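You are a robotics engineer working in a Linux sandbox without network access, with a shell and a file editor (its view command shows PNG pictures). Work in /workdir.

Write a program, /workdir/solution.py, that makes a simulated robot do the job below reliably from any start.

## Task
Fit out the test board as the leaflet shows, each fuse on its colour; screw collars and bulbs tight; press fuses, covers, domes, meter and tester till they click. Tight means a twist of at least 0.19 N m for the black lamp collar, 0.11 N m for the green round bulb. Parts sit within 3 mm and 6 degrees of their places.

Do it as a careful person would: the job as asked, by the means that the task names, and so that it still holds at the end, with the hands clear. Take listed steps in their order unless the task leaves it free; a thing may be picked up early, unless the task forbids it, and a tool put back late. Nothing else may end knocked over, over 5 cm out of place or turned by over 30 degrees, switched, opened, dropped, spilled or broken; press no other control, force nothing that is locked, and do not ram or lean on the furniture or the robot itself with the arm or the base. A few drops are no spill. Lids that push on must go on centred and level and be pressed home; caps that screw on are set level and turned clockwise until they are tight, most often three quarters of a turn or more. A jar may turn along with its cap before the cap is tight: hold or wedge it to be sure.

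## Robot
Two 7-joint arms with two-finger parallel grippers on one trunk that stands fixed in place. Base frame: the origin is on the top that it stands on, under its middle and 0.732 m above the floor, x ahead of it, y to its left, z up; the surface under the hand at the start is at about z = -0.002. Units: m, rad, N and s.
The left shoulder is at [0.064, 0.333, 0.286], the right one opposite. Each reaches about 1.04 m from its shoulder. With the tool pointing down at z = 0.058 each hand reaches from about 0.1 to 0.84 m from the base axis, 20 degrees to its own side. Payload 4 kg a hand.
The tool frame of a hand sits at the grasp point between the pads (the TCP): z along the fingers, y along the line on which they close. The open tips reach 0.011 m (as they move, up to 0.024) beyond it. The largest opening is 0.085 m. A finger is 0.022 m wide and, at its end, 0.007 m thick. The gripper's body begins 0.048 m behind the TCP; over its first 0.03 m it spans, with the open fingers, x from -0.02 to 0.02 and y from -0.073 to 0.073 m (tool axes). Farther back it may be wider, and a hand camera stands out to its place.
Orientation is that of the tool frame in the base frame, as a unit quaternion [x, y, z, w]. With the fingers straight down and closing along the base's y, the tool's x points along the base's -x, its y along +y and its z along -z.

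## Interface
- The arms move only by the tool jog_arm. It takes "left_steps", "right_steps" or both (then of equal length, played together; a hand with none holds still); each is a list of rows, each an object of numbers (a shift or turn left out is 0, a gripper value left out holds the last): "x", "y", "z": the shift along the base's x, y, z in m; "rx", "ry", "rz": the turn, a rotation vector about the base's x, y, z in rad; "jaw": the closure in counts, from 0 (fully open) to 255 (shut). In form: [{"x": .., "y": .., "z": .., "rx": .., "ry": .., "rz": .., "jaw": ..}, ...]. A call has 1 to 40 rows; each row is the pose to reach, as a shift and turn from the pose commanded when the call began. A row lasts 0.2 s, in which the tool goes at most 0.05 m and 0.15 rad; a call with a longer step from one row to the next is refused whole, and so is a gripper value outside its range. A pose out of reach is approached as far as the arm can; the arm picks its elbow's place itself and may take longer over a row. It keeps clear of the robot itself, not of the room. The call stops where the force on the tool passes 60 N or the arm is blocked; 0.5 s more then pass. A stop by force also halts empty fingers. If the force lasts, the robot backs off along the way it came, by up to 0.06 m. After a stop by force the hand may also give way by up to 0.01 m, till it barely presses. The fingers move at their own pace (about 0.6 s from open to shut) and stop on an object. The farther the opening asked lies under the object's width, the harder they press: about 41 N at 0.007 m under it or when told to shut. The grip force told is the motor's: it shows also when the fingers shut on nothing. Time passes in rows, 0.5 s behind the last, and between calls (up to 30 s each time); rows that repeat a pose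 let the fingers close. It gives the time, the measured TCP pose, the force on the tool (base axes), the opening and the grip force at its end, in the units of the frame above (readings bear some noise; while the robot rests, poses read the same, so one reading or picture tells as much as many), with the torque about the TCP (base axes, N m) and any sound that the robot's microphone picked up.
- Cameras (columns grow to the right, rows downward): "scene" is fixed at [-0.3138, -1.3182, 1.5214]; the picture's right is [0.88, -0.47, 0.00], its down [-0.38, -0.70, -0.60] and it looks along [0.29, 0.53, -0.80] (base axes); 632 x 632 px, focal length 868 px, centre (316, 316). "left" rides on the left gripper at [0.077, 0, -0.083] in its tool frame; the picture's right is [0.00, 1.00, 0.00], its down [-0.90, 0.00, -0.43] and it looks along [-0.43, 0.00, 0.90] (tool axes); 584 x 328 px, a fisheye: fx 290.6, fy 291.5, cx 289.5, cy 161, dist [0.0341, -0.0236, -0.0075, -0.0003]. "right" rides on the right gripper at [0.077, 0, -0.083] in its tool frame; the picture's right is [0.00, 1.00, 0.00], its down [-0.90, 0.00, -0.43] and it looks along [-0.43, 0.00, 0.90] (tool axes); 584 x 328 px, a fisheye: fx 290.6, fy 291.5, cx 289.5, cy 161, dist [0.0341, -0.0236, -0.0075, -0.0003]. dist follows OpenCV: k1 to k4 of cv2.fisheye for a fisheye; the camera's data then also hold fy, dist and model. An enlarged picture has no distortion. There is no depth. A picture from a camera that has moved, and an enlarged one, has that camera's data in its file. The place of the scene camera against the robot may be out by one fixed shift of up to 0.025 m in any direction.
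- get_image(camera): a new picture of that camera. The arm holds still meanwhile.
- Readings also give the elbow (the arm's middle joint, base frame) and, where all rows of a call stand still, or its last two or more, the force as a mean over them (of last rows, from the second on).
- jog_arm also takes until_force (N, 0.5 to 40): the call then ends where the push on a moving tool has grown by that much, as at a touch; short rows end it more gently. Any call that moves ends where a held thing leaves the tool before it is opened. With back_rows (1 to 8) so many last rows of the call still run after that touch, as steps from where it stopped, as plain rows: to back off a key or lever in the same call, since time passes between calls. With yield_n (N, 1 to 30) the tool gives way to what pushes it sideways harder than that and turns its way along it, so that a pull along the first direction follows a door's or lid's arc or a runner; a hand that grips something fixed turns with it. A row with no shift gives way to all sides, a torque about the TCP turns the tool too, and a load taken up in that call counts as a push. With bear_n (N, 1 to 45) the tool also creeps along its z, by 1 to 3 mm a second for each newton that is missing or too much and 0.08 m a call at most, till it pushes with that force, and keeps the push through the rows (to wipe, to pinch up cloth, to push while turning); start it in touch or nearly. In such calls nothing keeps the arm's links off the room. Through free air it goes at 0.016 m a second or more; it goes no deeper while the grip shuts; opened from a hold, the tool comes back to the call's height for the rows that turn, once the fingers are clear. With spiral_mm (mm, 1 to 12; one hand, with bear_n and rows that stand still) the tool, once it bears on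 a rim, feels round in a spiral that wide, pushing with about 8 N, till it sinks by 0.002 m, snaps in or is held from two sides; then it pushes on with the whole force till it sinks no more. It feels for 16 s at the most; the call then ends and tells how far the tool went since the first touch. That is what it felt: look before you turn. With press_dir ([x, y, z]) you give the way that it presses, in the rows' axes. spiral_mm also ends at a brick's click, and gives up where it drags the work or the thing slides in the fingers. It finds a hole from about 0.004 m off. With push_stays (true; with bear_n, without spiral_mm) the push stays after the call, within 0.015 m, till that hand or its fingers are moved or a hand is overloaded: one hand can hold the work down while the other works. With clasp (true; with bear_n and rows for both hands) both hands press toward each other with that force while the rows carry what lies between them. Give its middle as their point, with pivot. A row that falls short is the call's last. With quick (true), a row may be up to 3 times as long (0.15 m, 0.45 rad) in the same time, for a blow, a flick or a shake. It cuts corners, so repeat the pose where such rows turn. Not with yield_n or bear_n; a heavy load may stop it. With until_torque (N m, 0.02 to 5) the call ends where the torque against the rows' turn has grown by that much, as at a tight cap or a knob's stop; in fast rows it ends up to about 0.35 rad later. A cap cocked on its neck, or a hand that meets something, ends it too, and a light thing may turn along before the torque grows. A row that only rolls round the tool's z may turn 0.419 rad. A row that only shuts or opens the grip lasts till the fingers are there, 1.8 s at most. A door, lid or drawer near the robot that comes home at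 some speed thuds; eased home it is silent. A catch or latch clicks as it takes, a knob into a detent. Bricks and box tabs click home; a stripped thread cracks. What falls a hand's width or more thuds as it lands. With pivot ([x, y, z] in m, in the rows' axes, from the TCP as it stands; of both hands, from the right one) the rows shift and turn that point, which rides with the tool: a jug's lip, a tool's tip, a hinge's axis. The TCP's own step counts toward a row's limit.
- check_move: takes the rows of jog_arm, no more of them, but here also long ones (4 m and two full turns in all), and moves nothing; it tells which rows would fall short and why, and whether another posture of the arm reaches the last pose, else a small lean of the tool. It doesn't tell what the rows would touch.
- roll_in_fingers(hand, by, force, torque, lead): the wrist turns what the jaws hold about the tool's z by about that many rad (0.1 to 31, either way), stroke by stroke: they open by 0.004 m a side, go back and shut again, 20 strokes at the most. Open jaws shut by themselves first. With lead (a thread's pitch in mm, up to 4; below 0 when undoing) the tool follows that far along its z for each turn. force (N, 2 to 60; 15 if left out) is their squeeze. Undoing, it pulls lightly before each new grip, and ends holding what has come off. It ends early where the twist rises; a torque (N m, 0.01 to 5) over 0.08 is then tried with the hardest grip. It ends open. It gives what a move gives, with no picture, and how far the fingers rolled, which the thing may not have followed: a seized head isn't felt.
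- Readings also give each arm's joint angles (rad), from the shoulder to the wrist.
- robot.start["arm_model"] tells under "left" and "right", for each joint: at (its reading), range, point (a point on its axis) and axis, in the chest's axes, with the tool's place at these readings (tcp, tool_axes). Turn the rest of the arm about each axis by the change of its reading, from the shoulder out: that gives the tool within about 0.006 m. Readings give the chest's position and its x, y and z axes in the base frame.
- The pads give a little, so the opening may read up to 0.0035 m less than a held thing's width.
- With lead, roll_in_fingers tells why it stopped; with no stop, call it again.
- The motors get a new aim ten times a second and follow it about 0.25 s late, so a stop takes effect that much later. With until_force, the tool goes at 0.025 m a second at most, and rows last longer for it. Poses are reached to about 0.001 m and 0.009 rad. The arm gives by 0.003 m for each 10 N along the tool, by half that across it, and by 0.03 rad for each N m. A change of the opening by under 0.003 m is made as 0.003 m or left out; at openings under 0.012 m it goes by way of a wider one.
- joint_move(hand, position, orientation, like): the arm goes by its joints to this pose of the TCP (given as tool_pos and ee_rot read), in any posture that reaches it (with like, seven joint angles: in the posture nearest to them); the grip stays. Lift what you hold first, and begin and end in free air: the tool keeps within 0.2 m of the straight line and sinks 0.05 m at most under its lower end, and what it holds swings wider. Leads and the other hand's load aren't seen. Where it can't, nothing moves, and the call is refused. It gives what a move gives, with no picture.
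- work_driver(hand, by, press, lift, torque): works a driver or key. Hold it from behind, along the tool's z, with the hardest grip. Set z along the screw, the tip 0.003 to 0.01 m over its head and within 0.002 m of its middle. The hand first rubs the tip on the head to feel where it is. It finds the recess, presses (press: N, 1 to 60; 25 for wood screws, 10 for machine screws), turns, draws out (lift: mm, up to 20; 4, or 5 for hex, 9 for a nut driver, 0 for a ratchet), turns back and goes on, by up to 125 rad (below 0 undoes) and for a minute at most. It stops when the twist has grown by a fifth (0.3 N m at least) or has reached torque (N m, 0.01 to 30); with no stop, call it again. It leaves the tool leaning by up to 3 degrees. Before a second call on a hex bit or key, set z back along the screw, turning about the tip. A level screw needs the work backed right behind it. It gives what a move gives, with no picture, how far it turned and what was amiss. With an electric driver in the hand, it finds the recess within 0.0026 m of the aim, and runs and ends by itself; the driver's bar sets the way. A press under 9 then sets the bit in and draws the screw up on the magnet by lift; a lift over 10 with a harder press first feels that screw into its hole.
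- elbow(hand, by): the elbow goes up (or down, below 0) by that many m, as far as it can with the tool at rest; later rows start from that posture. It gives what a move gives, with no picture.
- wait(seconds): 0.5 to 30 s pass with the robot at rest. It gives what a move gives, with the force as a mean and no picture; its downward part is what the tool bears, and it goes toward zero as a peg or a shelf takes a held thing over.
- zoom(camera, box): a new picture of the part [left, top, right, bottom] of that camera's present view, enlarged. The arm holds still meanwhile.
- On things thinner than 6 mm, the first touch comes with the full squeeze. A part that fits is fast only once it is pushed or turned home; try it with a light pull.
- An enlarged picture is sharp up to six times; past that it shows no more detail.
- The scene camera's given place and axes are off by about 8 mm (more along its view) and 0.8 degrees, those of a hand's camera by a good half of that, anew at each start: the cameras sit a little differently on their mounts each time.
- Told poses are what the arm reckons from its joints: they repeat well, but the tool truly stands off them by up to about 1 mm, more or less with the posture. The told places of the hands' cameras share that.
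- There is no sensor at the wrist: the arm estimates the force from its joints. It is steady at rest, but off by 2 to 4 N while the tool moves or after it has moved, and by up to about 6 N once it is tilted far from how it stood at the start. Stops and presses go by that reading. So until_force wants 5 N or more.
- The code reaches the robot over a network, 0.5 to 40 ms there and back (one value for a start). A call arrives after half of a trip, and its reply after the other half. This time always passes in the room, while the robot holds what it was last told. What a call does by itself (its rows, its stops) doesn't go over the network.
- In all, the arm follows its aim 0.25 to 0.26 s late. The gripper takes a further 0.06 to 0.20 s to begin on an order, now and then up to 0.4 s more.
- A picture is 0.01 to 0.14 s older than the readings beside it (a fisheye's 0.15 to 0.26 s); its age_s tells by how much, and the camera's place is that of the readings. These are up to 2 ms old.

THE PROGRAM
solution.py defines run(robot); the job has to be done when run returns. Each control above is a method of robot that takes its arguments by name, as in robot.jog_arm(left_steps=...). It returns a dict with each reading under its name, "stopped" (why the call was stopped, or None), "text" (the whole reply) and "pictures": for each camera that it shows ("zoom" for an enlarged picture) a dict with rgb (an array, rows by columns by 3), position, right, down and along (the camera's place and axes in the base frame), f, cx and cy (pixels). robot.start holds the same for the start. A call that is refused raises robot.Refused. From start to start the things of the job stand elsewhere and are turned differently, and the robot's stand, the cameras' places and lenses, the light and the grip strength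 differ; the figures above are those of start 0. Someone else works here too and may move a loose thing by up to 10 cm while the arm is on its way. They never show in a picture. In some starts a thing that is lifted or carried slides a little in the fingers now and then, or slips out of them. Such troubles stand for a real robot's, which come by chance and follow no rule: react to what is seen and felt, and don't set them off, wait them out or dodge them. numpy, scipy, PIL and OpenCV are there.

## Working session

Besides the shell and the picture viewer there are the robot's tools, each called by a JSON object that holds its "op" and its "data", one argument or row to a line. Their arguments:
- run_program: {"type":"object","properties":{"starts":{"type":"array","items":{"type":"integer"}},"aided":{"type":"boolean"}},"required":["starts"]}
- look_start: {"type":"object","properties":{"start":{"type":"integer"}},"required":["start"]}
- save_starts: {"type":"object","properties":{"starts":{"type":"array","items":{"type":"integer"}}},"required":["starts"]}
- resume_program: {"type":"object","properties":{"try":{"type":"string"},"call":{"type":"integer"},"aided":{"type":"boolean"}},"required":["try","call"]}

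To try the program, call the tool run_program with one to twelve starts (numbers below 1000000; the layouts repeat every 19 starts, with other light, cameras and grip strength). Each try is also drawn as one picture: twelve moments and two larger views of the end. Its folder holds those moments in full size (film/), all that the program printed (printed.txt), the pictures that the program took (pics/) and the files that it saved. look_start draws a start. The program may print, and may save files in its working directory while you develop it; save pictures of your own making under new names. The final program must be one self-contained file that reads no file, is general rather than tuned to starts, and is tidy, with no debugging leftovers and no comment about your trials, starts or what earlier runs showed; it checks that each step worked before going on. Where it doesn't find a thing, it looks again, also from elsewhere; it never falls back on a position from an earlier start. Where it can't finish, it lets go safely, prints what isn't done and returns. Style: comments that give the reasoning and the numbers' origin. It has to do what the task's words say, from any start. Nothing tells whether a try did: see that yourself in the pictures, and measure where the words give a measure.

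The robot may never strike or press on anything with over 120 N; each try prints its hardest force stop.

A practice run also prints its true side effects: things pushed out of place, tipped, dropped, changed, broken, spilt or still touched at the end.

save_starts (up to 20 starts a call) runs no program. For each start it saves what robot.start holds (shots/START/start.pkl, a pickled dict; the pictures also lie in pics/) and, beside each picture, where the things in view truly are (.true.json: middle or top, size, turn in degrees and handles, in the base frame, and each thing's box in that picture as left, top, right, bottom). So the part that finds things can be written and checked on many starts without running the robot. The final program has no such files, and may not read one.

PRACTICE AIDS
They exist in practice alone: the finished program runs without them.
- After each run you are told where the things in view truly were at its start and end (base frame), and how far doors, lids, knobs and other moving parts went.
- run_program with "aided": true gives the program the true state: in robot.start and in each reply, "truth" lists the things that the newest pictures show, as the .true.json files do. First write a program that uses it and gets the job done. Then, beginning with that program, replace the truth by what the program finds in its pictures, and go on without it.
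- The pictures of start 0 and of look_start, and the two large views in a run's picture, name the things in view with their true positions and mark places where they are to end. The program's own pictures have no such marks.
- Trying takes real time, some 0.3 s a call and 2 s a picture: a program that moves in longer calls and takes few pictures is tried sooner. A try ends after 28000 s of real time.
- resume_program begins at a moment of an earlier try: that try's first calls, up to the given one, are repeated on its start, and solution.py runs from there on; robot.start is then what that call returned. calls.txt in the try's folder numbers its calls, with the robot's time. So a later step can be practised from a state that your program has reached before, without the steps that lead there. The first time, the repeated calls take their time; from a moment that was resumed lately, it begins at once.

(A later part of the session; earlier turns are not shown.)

```bash
cd /workdir && cat src/45_kinds.py src/50_world.py src/60_moves.py src/65_setup.py
```

```text
# ----------------------------------------------------------------------------
# The kinds of part, and how each can be held
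# ----------------------------------------------------------------------------

ROUND = 24  # a round part is tried at every 15 degrees
PINCH_DEPTH = 8.0  # mm from the finger tips to the middle of the pinch
LEANS = np.array(sorted([*range(-63, 64, 9), *range(76, 181, 13), *range(-76, -180, -13)], key=abs)) * DEG
Hold = namedtuple("Hold", "pose width lean cost")  # the tool's pose in the part's frame


def laid(shape, pose):
    """The pose, shifted so that the shape touches the plane z = 0 with its middle over the origin."""
    return shift(*-Body(shape, pose).middle[:2], -carry(pose, shape.outline)[:, 2].min()) @ pose


def rests(shape, turns):
    """The ways a shape can lie by itself on a level top, the most upright first."""
    poses = {}
    for side in (np.eye(4), turn(z=np.pi / 2))[:1 if turns == ROUND else 2]:
        hull = ConvexHull(carry(side, shape.outline)[:, ::2].round(6))
        weight = carry(side, shape.spot.mean(0))[::2]
        for (a, b), (x, z, _) in zip(hull.points[hull.simplices], hull.equations):
            steady = min((weight - a) @ unit(b - a), (weight - b) @ unit(a - b)) > 4.5 * MM
            if steady and (turns == 1 or x > -1e-6):
                pose = turn(y=np.arctan2(x, -z)) @ side
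                poses[tuple(pose[2].round(2))] = laid(shape, pose)
    return sorted(poses.values(), key=lambda pose: -pose[2, 2])


def hold_on(shape, closing, height, cost, lean):
    # A leaning finger dips its corner, 6 mm off its middle line; the pinch moves up by as much.
    dip = 6 * abs(np.sin(lean)) - (PINCH_DEPTH - 5) * (1 - np.cos(lean))
    tips = shift(z=(height + dip) * MM) @ pointing(closing * DEG, lean) @ shift(z=PINCH_DEPTH * MM)
    x, y, z = carry(inverse(tips), shape.spot).T
    width = np.ptp(y[(np.abs(x) < 11 * MM) & (z < 0)])
    return Hold(tips @ shift(z=-tip_reach(width)), width, lean, cost)


class Kind:
    """A sort of part.

    turns: in how many turns about its z it is the same. Each grip gives the closing line's turn from the
    part's y (degrees), the pinch's height (mm) and a cost for the less sure ones.
    """

    def __init__(self, name, count, solids, colour, turns, grips):
        self.name, self.count, self.colour, self.turns = name, count, colour, turns
        self.shape = Shape(solids, 1.2)
        self.spins = np.array([turn(z=2 * np.pi * k / turns) for k in range(turns)])
        self.rests = rests(self.shape, turns)
        self.holds = [hold_on(self.shape, *grip, lean) for lean in LEANS for grip in grips]

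    def alike(self, pose):
        """All poses in which the part would look and fit the same."""
        return pose @ self.spins


# Each pinch is as low as the bench and the part's place on the board leave room for the tips.
FUSES = {colour: Kind(f"{colour} fuse", 1, fuse_solids(colour), colour, 2, [(0, 11, 0)])
         for colour in ("blue", "yellow", "red")}
COVER = Kind("fuse cover", 3, cover_solids(), "white", 2, [(0, 18, 0), (0, 28, 0.5), (90, 20, 1)])
SWITCH = Kind("switch", 2, switch_solids(), "white", 2, [(closing, 15, 0) for closing in range(0, 180, 15)])
DOME = Kind("switch dome", 2, dome_solids(), "dark", ROUND, [(0, 10.5, 0)])
METER = Kind("meter", 1, meter_solids(), "dark", 1, [(closing, 29, 0) for closing in range(0, 360, 90)])
TESTER = Kind("tester", 1, tester_solids(), "orange", 1, [(closing, 33, 0) for closing in range(0, 360, 90)])
HOLDER = Kind("lamp holder", 2, holder_solids(), "white", ROUND, [(0, 18, 0)])
COLLAR = Kind("lamp collar", 2, collar_solids(), "dark", ROUND, [(0, 25, 0)])
BULB = Kind("bulb", 2, bulb_solids(), "green", ROUND, [(0, GLOBE_Z - 3, 0)])
KINDS = (*FUSES.values(), COVER, SWITCH, DOME, METER, TESTER, HOLDER, COLLAR, BULB)


# ----------------------------------------------------------------------------
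# What is where, and how a hand can get at it
# ----------------------------------------------------------------------------

BOARD, RACK, LEAFLET = Shape(board_solids(), 2), Shape(rack_solids(), 2), Shape(leaflet_solids(), 6)
WALL, OTHER_WORK, PADS = Shape(wall_solids(), 12), Shape(other_work_solids(), 50), Shape(pad_solids(), 1)
HOVER = 0.07  # a lift that takes the tips, or a held part, over everything that lies on the bench
TALLEST = 0.05  # what lies on the bench is lower than this, and may have been moved
CELL = 4 * MM
Reach = namedtuple("Reach", "cost arm hold part_pose joints")  # the joints are those at the hover height


class Part(Body):
    def __init__(self, kind, pose, askew=False):
        super().__init__(kind.shape, pose)
        self.kind, self.askew, self.fitted = kind, askew, False
        self.tries = Counter()  # per arm and per hold, so that what has failed is not just repeated
        self.arm = self.hold = self.in_hand = None  # who holds it, how, and its pose in that tool's frame


class World:
    def __init__(self, robot):
        self.arms = [Arm(robot, hand) for hand in HANDS]
        self.board = self.last_seen = None
        self.wall = Body(WALL, shift(0.58))  # till the real one is found, the hands stay this near
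        self.bench = 0.0  # its height is within a centimetre of this till the board is found
        self.fixtures, self.parts = [Body(stand_shape(), np.eye(4)), self.wall], []

    def cells(self):
        """A grid over the work area: the bench's depth, and 0.6 m or so to each side of the board."""
        x, y = np.meshgrid(np.arange(-0.4, 0.425, CELL), np.arange(-0.605, 0.66, CELL), indexing="ij")
        return carry(self.board.pose, np.dstack([x, y, 0 * x]))

    def lacking(self):
        """The kinds of which fewer parts are known than the leaflet lists."""
        return [kind for kind in KINDS if sum(part.kind is kind for part in self.parts) < kind.count]

    def loose(self):
        return [part for part in self.parts if not part.fitted and not part.arm]

    def low_fixtures(self):
        """What a part may come to lie on."""
        return [body for body in self.fixtures if body.shape in (BOARD, RACK)]

    def has_place_for(self, part):
        """Whether a part could lie there: its middle is not inside anything else that is known."""
        return self.room(part.middle[None], 5 * MM) >= 5 * MM

    def other(self, arm):
        return self.arms[1 - self.arms.index(arm)]

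    def load(self, arm):
        return next((part for part in self.parts if part.arm is arm), None)

    def view(self, arm, target, radius):
        if load := self.load(arm):
            load.pose = arm.pose @ load.in_hand
        blockers = arm.bodies() + self.other(arm).bodies() + self.fixtures + self.parts
        return View(arm.picture(target, radius), arm.mount_error, blockers)

    def room(self, points, limit, but=None, more=()):
        """How near the points come to anything that stands on the bench, up to limit."""
        low, high = points.min(0) - limit, points.max(0) + limit
        for body in [*self.fixtures, *self.parts, *more]:
            middle = body.middle
            if body is not but and np.linalg.norm(np.clip(middle, low, high) - middle) < body.shape.radius:
                limit = min(limit, body.distance(points, max(limit, 0)))
        return limit

    def cramp(self, tool, width, part, spare=1 * MM):
        """A cost for how closely things stand round a hand that is open over a part; inf if it has no room."""
        fingers, rest = (carry(tool, points) for points in hand_points(round(open_for(width) / MM)))
        if fingers[:, 2].min() < self.bench + spare or rest[:, 2].min() < self.bench + 6 * spare:
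            return np.inf
        cost = 0.0
        for points, least, ample in ((fingers, 2 * spare - 1 * MM, 6 * MM), (rest, 6 * spare, 30 * MM)):
            room = self.room(points, ample, part)
            if room < least:
                return np.inf
            cost += 1.5 * (1 - room / ample)
        return cost

    def reach(self, arm, hold, part, place, most=np.inf):
        """The easiest way for an arm to have this hold on a part at a place; None if all cost more than most."""
        options, best = [], None
        for pose in part.kind.alike(place) if most > 0 else ():
            tool = pose @ hold.pose
            slant = 3 * np.arccos(np.clip(-tool[2, 2], -1, 1)) + 6 * abs(tool[2, 1])
            if slant < min(most, 5.5) and tool[2, 2] < -0.3:
                joints, cost = posture(arm.hand, raised(tool, HOVER))
                if joints is not None:
                    options.append(Reach(cost + slant + 0.1 * abs(joints[6]), arm, hold, pose, joints))
        for option in sorted(options, key=lambda option: option.cost):
            if option.cost >= most:
                break
            tool = option.part_pose @ hold.pose
            joints, cost = posture(arm.hand, tool, option.joints)
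            if joints is not None and np.abs(joints - option.joints)[4:].max() < 0.8:
                cost += option.cost + self.cramp(tool, hold.width, part)
                if cost < most and self.can_come_down(option, joints, part):
                    best, most = option._replace(cost=cost), cost - 0.2
        return best

    def can_come_down(self, reach, low_joints, part):
        """Whether hand and arm have room from the hover height down, with the other arm parked."""
        other, tool = self.other(reach.arm), reach.part_pose @ reach.hold.pose
        forearm = np.vstack([carry(links(reach.arm.hand, joints)[1].pose, LINKS[1].spot)
                             for joints in (reach.joints, low_joints)])
        both = np.vstack([forearm, carry(raised(tool, HOVER), hand_points(round(FULLY_OPEN / MM))[1])])
        return (self.room(forearm, 15 * MM) >= 15 * MM
                and all(link.distance(both, 15 * MM) >= 15 * MM for link in links(other.hand, other.park_joints))
                and all(self.cramp(raised(tool, HOVER * k / 3), reach.hold.width, part) < np.inf for k in (1, 2, 3)))

    def way_room(self, arm, start, end):
        """The least room, up to 25 mm, that hand, forearm and load have between two postures."""
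        load, others, room = self.load(arm), self.other(arm).bodies(), 25 * MM
        riding = np.vstack(hand_points(round(arm.opening / MM)))[::3]
        if load:
            riding = np.vstack([riding, carry(load.in_hand, load.shape.spot[::10])])
        steps = np.linspace(start, end, int(np.abs(end - start).max() / 0.05) + 2)
        for joints in np.vstack([steps[k::4] for k in range(4)]):  # a blocked way shows early in coarse steps
            elbow, wrist, tool = arm_frames(arm.hand, joints)
            points = np.vstack([carry(tool, riding), carry(wrist @ shift(z=-FOREARM), LINKS[1].spot)])
            room = min(self.room(points, room, load, others), points[:, 2].min() - self.bench - TALLEST)
            if room <= 0:
                break
        return room

    def routes(self, arm, goal):
        """Clear ways to a posture, each as the postures to pass: straight, then higher, then by detours."""
        start = arm.joints
        needed = max(0.7 * min(self.way_room(arm, q, q) for q in (start, goal)), 1 * MM)

        def above(joints, height):
            return posture(arm.hand, raised(arm_frames(arm.hand, joints)[2], height), joints)[0]

        vias = [[]]
        for height in (0.05, 0.12, 0.25):
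            vias += [[above(q, height) for q in ends] for ends in ([start], [goal], [start, goal])]
        scatter = np.random.default_rng(0).normal(size=(120, 7)) * np.linspace(0.15, 0.7, 120)[:, None]
        for k, step in enumerate(scatter):
            via = start + (0.5, 0.15, 0.85)[k % 3] * (goal - start) + step
            vias.append([np.clip(via, 0.15 - JOINT_LIMIT, JOINT_LIMIT - 0.15)])
        for via in vias:
            way = [start, *via, goal]
            if all(q is not None for q in via) and all(self.way_room(arm, *leg) >= needed for leg in zip(way, way[1:])):
                yield way


def open_for(width):
    """An opening with 5 mm to spare on each side of a part."""
    return min(width + 10 * MM, FULLY_OPEN)


# ----------------------------------------------------------------------------
# Getting about
# ----------------------------------------------------------------------------

OVERVIEW = 0.55  # from this height one picture takes in half of the work area


def stages(hand, start, end):
    """Postures that cut a swing into legs which joint_move takes as they are, by half its limits."""
    path = np.array([arm_frames(hand, joints)[2][:3, 3] for joints in np.linspace(start, end, 9)])
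    bulge = np.linalg.norm(path - np.linspace(path[0], path[-1], 9), axis=1).max()
    if bulge < 0.1 and path[:, 2].min() > path[[0, -1], 2].min() - 0.025:
        return [end]
    return stages(hand, start, (start + end) / 2) + stages(hand, (start + end) / 2, end)


def swing_to(world, arm, joints, pose):
    for refusals in range(4):
        way = next(itertools.islice(world.routes(arm, joints), refusals, None), None)
        if way is None:
            break
        try:
            for via in sum((stages(arm.hand, *leg) for leg in zip(way, way[1:])), [])[:-1]:
                arm.swing(via)
            return arm.swing(joints, pose)
        except arm.robot.Refused:
            continue
    raise Setback("no clear way there")


def park(world, arm):
    if not arm.parked:
        swing_to(world, arm, arm.park_joints, arm.park_pose)


def travel(world, arm, joints, pose):
    park(world, world.other(arm))
    swing_to(world, arm, joints, pose)


def go_look(world, arm, target, distance, lean=CAMERA_LEAN, swivel=0.0):
    """Aim a hand's camera at a point from about this distance, tool lean and turn about the vertical."""
    outward = np.arctan2(*(target - SHOULDER[arm.hand])[1::-1])
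    options = []
    for more_lean, more_swivel, stretch in itertools.product(
            np.arange(-30, 76, 15) * DEG, np.arange(-180, 180, 30) * DEG, (1, 1.3, 1.7)):
        pose = pointing(outward + np.pi + swivel + more_swivel, lean + more_lean)
        pose[:3, 3] = target - carry(pose @ CAMERA, (0, 0, distance * stretch))
        joints, cost = posture(arm.hand, pose, arm.joints)
        if joints is not None:
            options.append((cost + 2 * abs(more_lean) + abs(more_swivel) + 2 * stretch, joints, pose))
    for _, joints, pose in sorted(options, key=lambda option: option[0]):
        eye, spot = carry(pose, CAMERA[:3, 3]), target[None] + 0.02 * UP
        hidden = any(body.hides(spot, eye)[0] for body in world.fixtures if body is not world.board)
        if not hidden and world.way_room(arm, joints, joints) > 20 * MM:
            return travel(world, arm, joints, pose)
    raise Setback("no place to look from")


def look_at(world, target, distance, swivel):
    """Look down on a point with the arm that gets there more easily, and return that arm."""
    first, second = sorted(world.arms, key=lambda arm: np.linalg.norm(target - SHOULDER[arm.hand]) + 0.1 * arm.parked)
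    with suppress(Setback):
        go_look(world, first, target, distance, swivel=swivel)
        return first
    go_look(world, second, target, distance, swivel=swivel)
    return second


# ----------------------------------------------------------------------------
# Finding the board, and truing the cameras on it
# ----------------------------------------------------------------------------

def patches(world, view):
    """Middles of the spots that have a fuse's colour and about the 560 square mm of a patch on the board."""
    for colour in FUSES:
        _, _, stats, middles = cv2.connectedComponentsWithStats(view.tints[colour].astype(np.uint8))
        for area, middle in zip(stats[1:, cv2.CC_STAT_AREA], middles[1:]):
            point = view.on_plane(middle, world.bench + PLINTH_TOP * MM)
            if 200 < area / (view.scale_at(point) * MM) ** 2 < 1100:
                yield point


def board_guesses(world, view):
    """Board poses that would put two of its three patches on spots of colour."""
    for (p, q), (a, b) in itertools.product(itertools.combinations(patches(world, view), 2),
                                            itertools.permutations(FUSE_Y, 2)):
        along = (p - q) / ((a - b) * MM)
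        if abs(np.linalg.norm(along) - 1) < 0.1:
            yield (frame((p + q) / 2) @ turn(z=np.arctan2(-along[0], along[1]))
                   @ shift(ROW * MM, -(a + b) / 2 * MM, -PLINTH_TOP * MM))


def find_board(world):
    for ahead, swivel, aside in itertools.product((0.33, 0.15), (0, 1.5), (0, -0.35, 0.35)):
        target = np.array([ahead, aside, 0])
        with suppress(Setback):
            view = world.view(look_at(world, target, OVERVIEW, swivel), target, 0.45)
            for guess in board_guesses(world, view):
                pose, support = search(BOARD, [view], guess, (0.01, 0.01, 0.01, 0.015, 0.015, 0.03), 6 * MM, 0.6, tries=3)
                if support > 0.55:
                    world.board, world.wall.pose = Body(BOARD, pose), pose @ shift(0.39)
                    return world.fixtures.append(world.board)
    raise Setback("the board is nowhere to be seen")


def calibrate(world, arm):
    """Find how a camera truly sits on its hand, and with that where the board truly is.

    Seen from several sides the board must come out level and in one place, and the open fingers must come
    out on the tool. Each misfit is divided by how well it can be measured.
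    """
    board, sightings, pads = world.board, [], []

    def misfits(x):
        pose = nudged(board.pose, x[6:])
        return np.concatenate(
            [step_between(pose, nudged(told, x[:6]) @ seen) / (4e-4, 4e-4, 8e-4, 3e-3, 3e-3, 1e-3)
             for told, seen in sightings]
            + [step_between(tool, nudged(told, x[:6]) @ seen)[:3] / 2e-4 for tool, told, seen in pads]
            + [pose[2, :2] / 1e-3, x[:3] / 5e-3, x[3:6] / 1e-2])

    arm.fingers(FULLY_OPEN)
    for k, swivel in enumerate(np.array([100, 0, -100, -50, 50, 150]) * DEG):
        distance, lean = (0.5, CAMERA_LEAN) if k % 2 else (0.36, 0.0)
        go_look(world, arm, board.middle, distance, lean, swivel)
        view = world.view(arm, board.middle, 0.68 * distance).without(board)
        pose, support = search(BOARD, [view], board.pose, [0.01] * 3 + [0.02] * 3, 8 * MM, 0.7)
        trace("calibrate", arm.hand, round(support, 2))
        if support > 0.55:
            sightings.append((view.told, inverse(view.pose) @ pose))
        if len(sightings) >= 3:
            x = least_squares(misfits, np.zeros(12), x_scale=MM).x
            view.pose, view.blockers = nudged(view.told, x[:6]), []
            pose, support = search(PADS, [view], arm.pose, [0.003] * 6, 3 * MM, 0.75, CAMERA)
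            pads[:] = [(arm.pose, view.told, inverse(view.pose) @ pose)]
            x = least_squares(misfits, x, x_scale=MM).x
            trace("pads", round(support, 2), x * 1e3, np.abs(misfits(x)).max())
            if support > 0.5 and np.abs(misfits(x)).max() < 8:
                arm.mount_error, pose = nudged(np.eye(4), x[:6]), nudged(board.pose, x[6:])
                board.pose, world.bench = frame(pose[:3, 3]) @ turn(z=heading(pose)), pose[2, 3]
                trace("board", pose[:3, 3] * 1e3, heading(pose) / DEG)
                return
    raise Setback(f"the {arm.hand} camera's pictures of the board do not agree")


def find_fixtures(world):
    """Find the rack beside the board, the leaflet behind it and the wall behind that."""
    board = world.board.pose
    sought = {RACK: shift(0.045, -0.265), LEAFLET: shift(0.22, -0.1), WALL: shift(0.435)}
    target = carry(board, (0.2, -0.3, 0))
    for swivel, enough in ((0, 0.55), (1.2, 0.45), (-1.2, 0.35), (2.4, 0.25)):
        view = world.view(look_at(world, target, OVERVIEW, swivel), target, 0.42).without(world.wall)
        for shape, place in list(sought.items()):
            pose, support = search(shape, [view], board @ place, (0.02, 0.02, MM, MM, MM, 0.04), 12 * MM, 0.7)
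            trace("fixture", round(support, 2), step_between(board, pose) * 1e3)
            if support > enough:
                world.fixtures.append(Body(shape, pose))
                view.blockers.append(world.fixtures[-1])
                del sought[shape]
        if not sought:
            world.fixtures.remove(world.wall)
            return world.fixtures.append(Body(OTHER_WORK, board))
    raise Setback("the rack, the leaflet and the wall were not all found, so moving low is not safe")


def read_colours(world):
    """Which fuse belongs in each of the three pairs of clips."""
    spots = [carry(world.board.pose, block(span(-ROW, 12), span(y, 8), [PLINTH_TOP] * 2) * MM) for y in FUSE_Y]
    for swivel in (0, 1.2, -1.2):
        view = world.view(look_at(world, spots[1][0], OVERVIEW, swivel), spots[1][0], 0.12)
        colours = [colour for spot in spots for colour in FUSES
                   if sample(np.float32(view.tints[colour]), view.project(spot[None])).mean() > 0.5]
        if sorted(colours) == sorted(FUSES):
            return colours
    raise Setback("the colours under the fuse clips could not be read")
```

```bash
cd /workdir && cat src/70_finding.py src/80_handling.py
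```

```text
# ----------------------------------------------------------------------------
# Finding the loose parts
# ----------------------------------------------------------------------------

SLIDES = np.array([(x, y, 0) for x in range(-24, 25, 2) for y in range(-24, 25, 2) if np.hypot(x, y) < 26]) * MM
RECOGNISED = 0.6


def likeness(view, shape, pose, support):
    """How well a fitted shape matches a picture, in edges and colour, from 0 to 1."""
    return support * (0.4 + 0.6 * view.colour_match(shape, pose)[0])


def share_in_sight(view, body):
    return view.sees(carry(body.pose, body.shape.spot[::7])).mean()


def settle(views, part, reach):
    """Fit a loose part to pictures and return its likeness. Unless it is askew, it only slides and turns."""
    doubt = (0.006, 0.006, 0.008, 0.15, 0.15, 0.2) if part.askew else (0.006, 0.006, 0.0003, 0.003, 0.003, 0.2)
    for width in (reach, 2 * MM):
        part.pose, support = fit(part.shape, views, part.pose, doubt, width, inverse(part.pose) @ frame(part.middle))
    return likeness(views[-1], part.shape, part.pose, support)


def attitudes(kind, effort):
    """Ways that a part may lie: as it was laid out (0), fallen over (1), or leaning on something (2)."""
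    if effort < 2:
        lies = kind.rests[1:] if effort else kind.rests[:1]
    else:
        lies = [laid(kind.shape, turn(y=tilt) @ turn(z=side)) for tilt in np.arange(10, 180, 23) * DEG
                for side in np.arange(0, 2 * np.pi / kind.turns, 25 * DEG / np.sin(tilt))]
    return [turn(z=yaw) @ pose for pose in lies
            for yaw in np.arange(0, 360 / (kind.turns if abs(pose[2, 2]) > 0.999 else 1), 15) * DEG]


def identify(world, view, spot, kinds, effort):
    """The part of one of these kinds that a close view shows near a spot, and its likeness."""
    scale, pixel, tints = view.scale_at(spot), view.project(spot), view.tints
    view, clear = view.toward(spot), view.without(*view.blockers)
    down, across = np.gradient(view.blurred(1.3 * MM * scale), 1 / (scale * MM), axis=(0, 1))
    contrast = np.dstack([np.sum(a * b, 2) for a, b in ((across, across), (2 * across, down), (down, down))])
    near = np.hypot(*(np.indices(down.shape[:2])[::-1] - pixel[:, None, None])) < 0.035 * scale
    best, best_likeness = None, 0.0
    for kind in kinds:
        if tints[kind.colour][near].sum() < 150 * (scale * MM) ** 2:  # a quarter of a fuse's band
            continue
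        guesses = []
        for attitude in attitudes(kind, effort):
            # Slide the shape's picture about and keep the place where edges and colours agree best.
            height = Body(kind.shape, attitude).middle[2]
            middle = view.on_plane(pixel, world.bench + height + (BOARD_TOP / 2 * MM if effort == 2 else 0))
            pose = frame(middle - height * UP) @ attitude
            _, pixels, normals = clear.edge_samples(kind.shape, pose, 150)
            if len(pixels) > 8:
                offsets = view.project(middle + SLIDES) - pixel
                slope = np.einsum("esk,ek->es", sample(contrast, pixels[:, None] + offsets),
                                  normals[:, [0, 0, 1]] * normals[:, [0, 1, 1]])
                match = np.mean(slope / (slope + 0.05 ** 2), 0) * (0.2 + clear.colour_match(kind.shape, pose, offsets))
                guesses.append((match.max(), frame(SLIDES[match.argmax()]) @ pose))
        for _, pose in sorted(guesses, key=lambda guess: -guess[0])[:4 * (1 + effort)]:
            part = Part(kind, pose, askew=effort == 2)
            found = settle([view], part, 5 * MM)
            if found > best_likeness and share_in_sight(view, part) > 0.7:
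                best, best_likeness = part, found
    return best, best_likeness


def oddness(world, view):
    """Which cells of the bench a view shows, and which of these differ from the wood round them."""
    seen = view.sees(world.cells.reshape(-1, 3)).reshape(world.cells.shape[:2])
    seen = cv2.erode(seen.astype(np.uint8), np.ones((3, 3))) > 0
    # Each unit is about twice the variation of bare wood.
    hues = sample(view.hues, view.project(world.cells)) / (0.12, 0.06, 0.3)
    hues = np.where(seen[..., None], hues - np.median(hues[seen], 0), 0) if seen.any() else 0 * hues
    wood = cv2.medianBlur(np.clip(20 * hues + 128, 0, 255).astype(np.uint8), 31) / 20 - 6.4
    return seen, seen & (np.linalg.norm(hues - wood, axis=2) > 1)


def recognise(world, arm, spot, efforts):
    """Take a close look at a spot, and note the part that lies there, if any."""
    view = world.view(arm, spot, 0.09).without(*world.low_fixtures())
    best, best_likeness = None, RECOGNISED
    for effort in efforts:
        # Odd attitudes are tried only for what is missing, and have to fit better: they fit more by chance.
        part, found = identify(world, view, spot, world.lacking() if effort else KINDS, effort)
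        trace("  identify", effort, part and part.kind.name, round(found, 2), spot * 1e3)
        if found - 0.04 * effort > best_likeness and world.has_place_for(part):
            best, best_likeness = part, found - 0.04 * effort
        if best_likeness > 0.72:
            break
    if best:
        world.parts.append(best)
        trace("FOUND", best.kind.name, best.middle * 1e3, round(angle_between(best.pose[:3, 2], UP) / DEG), best.askew)
    return best


def observe(world, arm, target, radius):
    """Bring the list of loose parts up to date round a point. Returns the view and the cells that it shows."""
    view = world.view(arm, target, radius)
    for part in world.loose():
        open_view = view.without(part)
        if share_in_sight(open_view, part) > 0.7 and settle([open_view], copy.copy(part), 5 * MM) < 0.35:
            trace("GONE", part.kind.name, part.middle * 1e3)
            world.parts.remove(part)
            view = open_view
    tried = np.zeros(world.cells.shape[:2], bool)
    while True:
        seen, odd = oddness(world, view)
        # Smoothing over 12 mm leaves little of the gaps between the planks, and a peak on each thing.
        lumps = cv2.GaussianBlur(np.float32(odd), (0, 0), 12 * MM / CELL) * ~tried
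        if lumps.max() < 0.45:
            break
        cell = world.cells.reshape(-1, 3)[lumps.argmax()]
        spot = view.on_plane(view.project(cell), world.bench + 18 * MM)
        part = recognise(world, arm, spot, (0, 1, 2) if len(world.lacking()) <= 3 else (0,))
        tried |= np.linalg.norm(world.cells - cell, axis=2) < (0.02 if part else 0.04)
        view.blockers += [part] if part else []
    return view, seen


def comb(world, arm, view):
    """Look for missing parts on top of the board and the rack, where their colour shows most."""
    cells = world.cells + 0.03 * UP
    low = world.low_fixtures()
    over = np.any([body.hides(world.cells.reshape(-1, 3), body.middle + UP) for body in low], 0)
    over = (over & view.without(*low).sees(cells.reshape(-1, 3))).reshape(cells.shape[:2])
    for kind in world.lacking():
        tinted = sample(np.float32(view.tints[kind.colour]), view.project(cells)) * over
        lumps = cv2.GaussianBlur(tinted, (0, 0), 10 * MM / CELL)
        while lumps.max() > 0.2 and kind in world.lacking():
            spot = cells.reshape(-1, 3)[lumps.argmax()]
            lumps[np.linalg.norm(cells - spot, axis=2) < 0.035] = 0
            recognise(world, arm, spot, (2,))


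def hunt(world, kinds, looks, near=None):
    """Look the bench over, each time from elsewhere, till no part of these kinds is missing."""
    promise = np.ones(world.cells.shape[:2], np.float32)
    if near is not None:
        promise += 20 * np.exp(-np.sum((world.cells - near)[..., :2] ** 2, 2) / 0.12 ** 2)
    for body in set(world.fixtures) - set(world.low_fixtures()):
        promise[body.hides(world.cells.reshape(-1, 3), body.middle + 10 * UP).reshape(promise.shape)] *= 0.1
    for look in range(looks):
        if not set(kinds) & set(world.lacking()):
            return
        target = world.cells.reshape(-1, 3)[np.argmax(promise * cv2.GaussianBlur(
            promise, (0, 0), 0.12 / CELL, borderType=cv2.BORDER_CONSTANT))]
        promise[np.linalg.norm(world.cells - target, axis=2) < 0.1] *= 0.5
        trace("hunt", look, carry(inverse(world.board.pose), target) * 1e3, [kind.name for kind in world.lacking()])
        with suppress(Setback):
            arm = look_at(world, target, OVERVIEW, (0, 0, 1.5, -1.5)[look % 4])
            view, seen = observe(world, arm, target, 0.45)
            promise[seen] *= 0.1
            if (near is not None or look > 3) and view.frames(world.board.middle):
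                comb(world, arm, view)


# ----------------------------------------------------------------------------
# Picking parts up and laying them down
# ----------------------------------------------------------------------------

Plan = namedtuple("Plan", "cost take put")


def reaches(world, part, pose):
    """Every arm and hold that gets at a part in this pose, the easiest first."""
    found = []
    for hold, arm in itertools.product(part.kind.holds, world.arms):
        if reach := world.reach(arm, hold, part, pose):
            extra = hold.cost + 0.7 * arm.parked + part.tries[arm] + part.tries[hold[1:]]
            found.append(reach._replace(cost=reach.cost + extra))
    return sorted(found, key=lambda reach: reach.cost)


def plan_move(world, part, takes, goal, most=np.inf):
    """The easiest way to put a part at a goal after one of these takes; None if all cost more than most."""
    best = None
    for take in takes:
        if put := world.reach(take.arm, take.hold, part, goal, most - take.cost):
            best = Plan(take.cost + put.cost, take, put)
            most = best.cost - 0.2
    return best


def free_spots(world, part):
    """Roomy places on the bench in easy reach, the best first."""
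    rated = []
    for spot in world.cells[25:-25:10, 20:-50:10].reshape(-1, 3):
        away = min(np.linalg.norm((spot - shoulder)[:2]) for shoulder in SHOULDER.values())
        room = world.room(spot[None] + 10 * MM * UP, 0.12, part)
        if room > part.shape.radius:
            rated.append((abs(away - 0.42) + 0.15 * np.linalg.norm(spot - part.middle) - 4 * room, spot))
    spots = []
    for _, spot in sorted(rated, key=lambda item: item[0]):
        if all(np.linalg.norm(spot - other) > 0.15 for other in spots):
            spots.append(spot)
    return spots[:4]


def plan_regrip(world, part, takes, goal):
    """A move to a free place on the bench, from which the part can be taken to its goal with another hold.

    Where there is none, any move will do that leaves it more upright or in easier reach.
    """
    spots, last_holds, best = free_spots(world, part), reaches(world, part, goal)[:30], None
    for rest in part.kind.rests:
        for spot, yaw in itertools.product(spots, np.arange(0, 360, 30) * DEG):
            stage, most = frame(spot) @ turn(z=yaw) @ rest, best.cost - 0.3 if best else np.inf
            if first := plan_move(world, part, takes[:12], stage, most):
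                second = plan_move(world, part, last_holds, stage, min(most - first.cost, 12))
                cost = first.cost + (second.cost if second else 12)
                best = first._replace(cost=cost) if cost < most else best
        if best:
            return best


def grip(world, part, arm, hold):
    """From over a part, go down round it, looking twice on the way, as it may have been moved."""
    for height in (0.035, 0.0):
        view = world.view(arm, part.middle, 0.07).without(part)
        before = part.pose
        found = settle([view], part, 6 * MM)
        trace("  settle", round(found, 2), step_between(before, part.pose) * 1e3)
        if found < RECOGNISED - 0.1:
            world.parts.remove(part)
            raise Setback(f"the {part.kind.name} is not where it was")
        tool = part.pose @ hold.pose
        if world.cramp(tool, hold.width, part, spare=0.0) == np.inf:
            raise Setback(f"there is no room round the {part.kind.name}")
        if np.linalg.norm((tool - arm.pose)[:2, 3]) > 2 * MM or angle_between(tool[:3, 1], arm.pose[:3, 1]) > 3 * DEG:
            arm.line(raised(tool, arm.pose[2, 3] - tool[2, 3]))
        arm.lower(raised(tool, height))
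        if apart(arm.pose, raised(tool, height)) > 3 * MM:
            raise Setback(f"the fingers met something on the way down to the {part.kind.name}")
    arm.fingers(0.0)
    if not -4.5 * MM < arm.opening - hold.width < 2.5 * MM:  # the pads give by up to 3.5 mm
        arm.fingers(open_for(max(hold.width, arm.opening)))
        raise Setback(f"the fingers did not close on the {part.kind.name}")
    part.arm, part.hold, part.in_hand = arm, hold, inverse(arm.pose) @ part.pose


def pick(world, part, take):
    arm, part.pose = take.arm, take.part_pose
    part.tries.update((arm, take.hold[1:]))
    arm.fingers(open_for(take.hold.width))
    travel(world, arm, take.joints, raised(part.pose @ take.hold.pose, HOVER))
    observe(world, arm, part.middle, 0.16)
    if part not in world.parts:
        raise Setback(f"the {part.kind.name} has been moved")
    grip(world, part, arm, take.hold)
    part.tries.clear()
    arm.line(raised(arm.pose, HOVER))


def check_hold(view, part):
    """Measure how a part sits in the fingers, in which it may have slid or turned."""
    part.pose, support = search(part.shape, [view.without(part)], part.pose, (0.003, 0.0004, 0.003, 0.01, 0.1, 0.01),
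                                3 * MM, 0.72, part.hold.pose, tries=20)
    trace("  in hand", round(support, 2), step_between(part.pose @ part.hold.pose, part.arm.pose) * 1e3)
    if support < 0.4:
        raise Setback(f"the {part.kind.name} does not sit in the fingers as it should")
    part.in_hand = inverse(part.arm.pose) @ part.pose


def let_go(part):
    arm, part.arm = part.arm, None
    part.pose = arm.pose @ part.in_hand
    arm.fingers(open_for(part.hold.width))
    arm.line(raised(arm.pose, HOVER))


def lay_down(world, part, put):
    """Set a held part on the bench, after a look that the place is still free."""
    arm = part.arm
    travel(world, arm, put.joints, raised(put.part_pose @ put.hold.pose, HOVER))
    view, _ = observe(world, arm, put.part_pose[:3, 3], 0.16)
    if world.room(carry(put.part_pose, part.shape.spot), 5 * MM, part) < 5 * MM:
        raise Setback("the free place has been taken")
    with suppress(Setback):
        check_hold(view, part)
    tool = put.part_pose @ inverse(part.in_hand)
    arm.line(raised(tool, 0.03))
    arm.lower(raised(tool, -1 * MM))
    let_go(part)
    part.pose, part.askew = put.part_pose, False
```

```bash
cd /workdir && cat src/85_job.py; cat brief.py pics.py replay.py off.py sub.py; cat exp/t5.py; ls runs exp
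```

```text
# ----------------------------------------------------------------------------
# Fitting the parts to the board
# ----------------------------------------------------------------------------

class Seat:
    """A part's place on the board (mm), from how high above it begins to go in, and what makes it fast."""

    def __init__(self, kind, x, y, z, entry, clicks=False, twist=0.0):
        self.kind, self.pose, self.entry = kind, shift(x * MM, y * MM, z * MM), entry * MM
        self.clicks, self.twist = clicks, twist
        self.part, self.done = None, False
        self.refusals = Counter()  # per part


def leaflet_steps(colours):
    """Steps 2 to 10 of the leaflet. The twists are half as much again as the task's least."""
    return [[Seat(FUSES[colour], -ROW, y, 26.2, 16, clicks=True) for colour, y in zip(colours, FUSE_Y)],
            [Seat(COVER, -ROW, y, PLINTH_TOP, 24, clicks=True) for y in FUSE_Y],
            [Seat(SWITCH, -ROW, y, PLINTH_TOP, 5) for y in RING_Y],
            [Seat(DOME, -ROW, y, PLINTH_TOP, 39, clicks=True) for y in RING_Y],
            [Seat(METER, ROW, METER_Y, BOARD_TOP, 19, clicks=True)],
            [Seat(TESTER, ROW, SOCKET_Y, SOCKET_TOP - 20, 20, clicks=True)],
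            [Seat(HOLDER, ROW, y, PLINTH_TOP, 5) for y in RING_Y],
            [Seat(COLLAR, ROW, y, PLINTH_TOP + 4, 26, twist=1.5 * 0.19) for y in RING_Y],
            [Seat(BULB, ROW, y, PLINTH_TOP + 8, 22, twist=1.5 * 0.11) for y in RING_Y]]


def seat_in_view(world, view, seat):
    """A seat's pose as this very view has it, which cancels what is left of the arm's and the camera's errors."""
    pose, support = search(BOARD, [view.without(world.board)], world.board.pose,
                           (0.002, 0.002, 0.001, 0.002, 0.002, 0.005), 2.5 * MM, 0.6, seat.pose, tries=8)
    trace("  board", round(support, 2), ((pose - world.board.pose) @ seat.pose)[:3, 3] * 1e3)
    if support < 0.4:
        raise Setback("the board does not look as it should")
    return pose @ seat.pose


def nearest_alike(part, pose):
    return max(part.kind.alike(pose), key=lambda alike: alike[:3, 1] @ part.pose[:3, 1])


def insert(world, part, seat, put):
    """Bring a held part over its seat, line it up by sight and lower it till it bears."""
    arm = part.arm
    travel(world, arm, put.joints, raised(put.part_pose @ put.hold.pose, HOVER))
    for attempt in range(4):
        view = world.view(arm, put.part_pose[:3, 3], 0.1)
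        check_hold(view, part)
        tool = nearest_alike(part, seat_in_view(world, view, seat)) @ inverse(part.in_hand)
        if world.cramp(tool, part.hold.width, part, spare=0.0) == np.inf:
            raise Setback(f"the {part.kind.name} has slid too far in the fingers")
        if attempt:
            arm.lower(raised(tool, -2 * MM))
            trace("  lowered", (arm.pose - tool)[:3, 3] * 1e3)
            # Clips and latches begin to bear up to 6 mm before home; a part on a rim stands higher.
            if arm.pose[2, 3] - tool[2, 3] < min(0.5 * seat.entry, 9 * MM):
                return
        arm.line(raised(tool, seat.entry + 5 * MM))
    raise Setback(f"the {part.kind.name} does not go in")


def press(arm):
    """Push down, a little harder each time, till something clicks. Push fits take up to 45 N."""
    for force in (22, 34, 45):
        if not arm.heard:
            arm.jog([arm.pose] * 10, bear_n=force, press_dir=(0, 0, -1))
    arm.jog([arm.pose] * 6, bear_n=5, press_dir=(0, 0, -1))  # eases the arm's spring before the next move
    return bool(arm.heard)


def screw(world, seat):
    """Turn the part that stands on a seat clockwise, from straight above, till it is tight."""
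    part, upright = seat.part, seat.kind.holds[0]
    arm = part.arm
    if arm and angle_between(arm.pose[:3, 2], -UP) > 2 * DEG:
        let_go(part)
    if not part.arm:
        part.pose = world.board.pose @ seat.pose
        takes = [world.reach(arm, upright, part, part.kind.alike(part.pose)) for arm in world.arms]
        if not any(takes):
            raise Setback(f"no hand gets straight over the {part.kind.name}")
        take = min(filter(None, takes), key=lambda take: take.cost + take.arm.parked)
        arm, part.pose = take.arm, take.part_pose
        travel(world, arm, take.joints, raised(part.pose @ upright.pose, HOVER))
        arm.fingers(open_for(upright.width))
        for height in (0.03, 0.0):
            view = world.view(arm, part.middle, 0.1)
            arm.lower(raised(nearest_alike(part, seat_in_view(world, view, seat)) @ upright.pose, height))
    part.arm = None
    for _ in range(6):
        reply = arm.roll(12, seat.twist)
        if "torque" in (reply["stopped"] or ""):
            return arm
    raise Setback(f"the {part.kind.name} does not get tight")


def inspect(world, arm, seat):
    """From above, check that a part sits within the task's 3 mm and 6 degrees of its place."""
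    part = seat.part
    view = world.view(arm, part.middle, 0.1)
    place = nearest_alike(part, seat_in_view(world, view, seat))
    pose, support = search(part.shape, [view.without(part, *[p for p in world.parts if p.fitted])], place, (0.002, 0.002, 0.003, 0.03, 0.03, 0.05), 4 * MM, 0.7,
                           tries=6)
    trace("  inspect", round(support, 2), step_between(place, pose) * 1e3)
    part.pose = nearest_alike(part, world.board.pose @ seat.pose)


def choose(world, seats):
    """The next move toward filling one of these seats: the part, the plan, and the seat (None for a regrip)."""
    if held := next((part for part in world.parts if part.arm), None):
        takes = {held: [Reach(0, held.arm, held.hold._replace(pose=inverse(held.in_hand)), held.pose, None)]}
    else:
        hunt(world, [seat.kind for seat in seats], 8, world.last_seen)
        takes = {part: reaches(world, part, part.pose) for part in world.loose()
                 if any(seat.kind is part.kind for seat in seats)}
    pairs = [(part, seat) for part in takes for seat in seats if seat.kind is part.kind and takes[part]]
    best, most = None, np.inf
    for part, seat in pairs:
        # A part is offered to a seat that has refused it only after the others, and with a fresh grip.
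        penalty = np.inf if held and seat.refusals[part] else 5 * seat.refusals[part]
        if plan := penalty < most and plan_move(world, part, takes[part], world.board.pose @ seat.pose, most - penalty):
            best, most = (part, plan, seat), plan.cost + penalty - 0.2
    for part, seat in pairs:
        if not best and (plan := plan_regrip(world, part, takes[part], world.board.pose @ seat.pose)):
            best = part, plan, None
    if not best:
        raise Setback(f"no {seats[0].kind.name} can be got at")
    return best


def advance(world, seats):
    """Do the next thing toward filling these open seats of one step."""
    seat = next((seat for seat in seats if seat.part), None)
    if seat is None:
        part, (_, take, put), seat = choose(world, seats)
        trace("==", part.kind.name, take.arm.hand, "lean", round(put.hold.lean / DEG), "cost",
              round(take.cost, 2), round(put.cost, 2), "to", seat and seat.pose[:2, 3] * 1e3)
        arm, world.last_seen = take.arm, part.middle
        if not part.arm:
            pick(world, part, take)
        if seat is None:
            return lay_down(world, part, put)
        arm.heard = None
        seat.refusals[part] += 1
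        insert(world, part, seat, put)
        if seat.clicks and not press(arm):
            raise Setback(f"the {part.kind.name} did not click")
        seat.part, part.fitted = part, True
    if seat.twist:
        arm = screw(world, seat)
        arm.line(raised(arm.pose, HOVER))
    else:
        let_go(seat.part)
    inspect(world, arm, seat)
    seat.done = True


def regroup(world):
    """After a setback: strike off a part that has left the fingers, and bring the hands up out of the work."""
    for arm in world.arms:
        part = world.load(arm)
        if part:
            arm.fingers(0.0)
            if arm.opening < part.hold.width - 6 * MM:
                world.parts.remove(part)
                world.last_seen = arm.pose[:3, 3]
        rise = world.bench + 0.13 - arm.pose[2, 3]
        if rise > 0:
            arm.line(raised(arm.pose, rise))


def run(robot):
    world, steps = World(robot), leaflet_steps(FUSES)
    try:
        find_board(world)
        for arm in world.arms:
            calibrate(world, arm)
        steps = leaflet_steps(read_colours(world))
        find_fixtures(world)
        hunt(world, KINDS, 8)
        checkpoint(world, steps)
        for step in steps:
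            moves_left = 4 + 6 * len(step)
            while seats := [seat for seat in step if not seat.done]:
                moves_left -= 1
                if moves_left < 0:
                    raise Setback(f"too many tries at the {seats[0].kind.name}")
                try:
                    advance(world, seats)
                    checkpoint(world, steps)
                except Setback as setback:
                    print(f"Trying again: {setback}")
                    trace("SETBACK", setback)
                    regroup(world)
    except Setback as setback:
        print(f"Giving up: {setback}")
    for arm in world.arms:
        park(world, arm)
    undone = [seat.kind.name for step in steps for seat in step if not seat.done]
    print(f"Not done: {', '.join(undone)}" if undone else "The board is fitted out.")
"""brief.py RUN...: one line per move from log.txt"""
import sys,re,glob
for d in sorted(sum((glob.glob('/workdir/runs/'+a) for a in sys.argv[1:]),[])):
    out=[];cur=d.split('/')[-1]+':';n=0
    for l in open(d+'/log.txt'):
        t=l.split(); 
        if not t: continue
        if t[0][0]=='#' and t[0]!='#':
            n=t[0]
            if 'heard' in l: cur+=' <%s@%s>'%(re.search(r'heard: ?([^|\n]*)',l)[1].strip(),(re.search(r"bear_n': (\d+)",l) or [0,'-'])[1])
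            if 'roll_in' in l: cur+=' roll%s%s'%(re.search(r'rolled: ?([-\d.]+)',l)[1],'T' if 'torque asked' in l else '')
        elif t[0]=='#': cur+=' REF'
        elif t[0]=='==': out.append(cur); cur='%s %s'%(n,re.sub(r' +',' ',l[3:].strip()).replace(' lean','').replace('cost ','').replace('left','L').replace('right','R'))
        elif t[0] in('settle','inspect') or t[0]=='board' and l[0]==' ': cur+=' %s%d'%(t[0][0],float(t[1])*100)
        elif t[0]=='in': cur+=' h%d'%(float(t[2])*100)
        elif t[0]=='lowered': cur+=' z'+l.strip().rstrip(']').split()[-1]
        elif t[0]=='hunt': cur+=' H'
        elif t[0]=='FOUND': cur+=' +%s'%(l.split('[')[0].split()[-1][:3])+last+('*' if 'True' in l else '')
        elif t[0]=='identify': last=l.split('[')[0].split()[-1][2:]; cur+='.' if float('0.'+last)<.6 else ''
        elif t[0] in('GONE','SETBACK','Traceback','cpu','NOTE'): cur+=' !'+l.strip()[:110]
    print('\n'.join(out+[cur]))
"""pics.py RUN ncols 'call numbers' [scale] -> view/a.png"""
from replay import *
C=[c for c in calls(sys.argv[1]) if not isinstance(c[2],str)]; ims=[]
for i in eval(sys.argv[3]):
    im=unpack(C[i][2])['pictures']['zoom']['rgb'].copy(); cv2.putText(im,str(i),(3,18),0,.7,(255,0,255),2); ims.append(im)
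show(ims,int(sys.argv[2]),k=float(sys.argv[4]) if len(sys.argv)>4 else 1)
from data import *
def calls(run):
    f=open(f'/workdir/runs/{run}/calls.pkl','rb'); out=[]
    try:
        while 1: out.append(pickle.load(f))
    except EOFError: return out
def unpack(rep):
    return dict(rep,pictures={c:dict(p,rgb=cv2.imdecode(p['rgb'],1)) for c,p in rep['pictures'].items()})
class End(BaseException): pass
class Replay:
    class Refused(Exception): pass
    def __init__(s,run): s.C=calls(run); s.start=unpack(s.C[0][2]); s.i=0; s.n=0
    def __getattr__(s,name):
        def call(**kw):
            s.i+=1
            if s.i>=len(s.C) or s.C[s.i][0]!=name: raise End(s.n,name)
            rep=s.C[s.i][2]
            if isinstance(rep,str): raise s.Refused(rep)
            s.n+=1; return unpack(rep)
        return call
"""offline world from a run's snapshot: w,steps=world_of(dir,n)"""
from fake import *
import lib
_s=open('/workdir/exp/spy.py').read(); exec(_s[_s.index('def snapshot'):_s.index('_SNAP={}')])
def world_of(d,n=None):
    S=pickle.load(open((d if d[0]=='/' else '/workdir/runs/'+d)+'/snap.pkl','rb')); s=S[max(S) if n is None else min(S) if n==0 else n]
    return restore(Fake(s['fix'][0][1],[]),s)
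class Run:
    """views of a recorded run, with the hand as blocker"""
    def __init__(s,d,upto=9999):
        s.d=d; s.C=[]; f=open(f'/workdir/runs/{d}/calls.pkl','rb')
        try:
            while len(s.C)<=upto:
                c=pickle.load(f)
                if not isinstance(c[2],str): s.C.append(c)
        except EOFError: pass
        s.w,s.steps=world_of(d,0)
    def arm(s,i,h):
        while h+'_tool_pos' not in s.C[i][2]: i-=1
        for a in s.w.arms: a.note(s.C[i][2])
        return s.w.arms[HANDS.index(h)]
    def view(s,i):
        a=s.arm(i,s.C[i][1]['camera'])
        return View(unpack(s.C[i][2])['pictures']['zoom'],a.mount_error,a.bodies()+s.w.other(a).bodies()+s.w.fixtures)
def sub(f,a,b):
    f='/workdir/'+f; s=open(f).read(); assert s.count(a)==1,(f,a,s.count(a)); open(f,'w').write(s.replace(a,b))
def between(f,a,b,new):
    f='/workdir/'+f; s=open(f).read(); i=s.index(a); j=s.index(b,i+1) if b else len(s); open(f,'w').write(s[:i]+new+s[j:])
import sys; sys.path.insert(0,'/workdir')
from off import *
R=Run('017_start5',60); v=R.view(44); spot=np.array([.45156,.38787,.01326])
p,l=identify(R.w,v,spot,[FUSES['red']],0); print(l,v.colour_match(p.shape,p.pose),fit(p.shape,[v],p.pose,[.001]*6,.001)[1]); u=v.project(p.middle).astype(int); print(v.hues[u[1],u[0]],v.rgb[u[1],u[0]])
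ims=[draw(v,[(p.shape,p.pose)])]
R=Run('017_start4',160)
import re
L=open('runs/017_start4/log.txt').read()
ids=[int(x) for x in re.findall(r'joint_move[^\n]*\n  #(\d+) zoom',L)]; print(ids[:24])
for i in ids[8],ids[12],ids[20]:
    v=R.view(i); v.blockers+=R.w.parts; seen,odd=oddness(R.w,v); im=v.rgb.copy()
    for u in v.project(R.w.cells[odd]).astype(int): im[u[1],u[0]]=(255,0,255)
    ims.append(im)
show(ims,4,k=.8)
exp:
ba.py
ba2.py
base.py
cal4.npy
cal7.pkl
calsurvey.py
col.py
dump.py
fake1.py
fix1.py
fix2.py
geo_board.py
geo_fing.py
geo_parts.py
handgrid.py
he.py
incam4.pkl
manip1.py
manip_lib.py
mosaic.py
mount4.pkl
probe1.py
rel4.pkl
spy.py
survey1.py
t1.py
t2.py
t3.py
t4.py
t5.py

runs:
002_start8
004_start4
005_start2
006_start4
007_start100
007_start101
007_start102
007_start103
007_start104
007_start105
007_start106
007_start95
007_start96
007_start97
007_start98
007_start99
008_start4
009_start4
010_start4
011_start4
012_start4
013_start4
014_start4
015_start4
016_start4
017_start4
017_start5
017_start7
```

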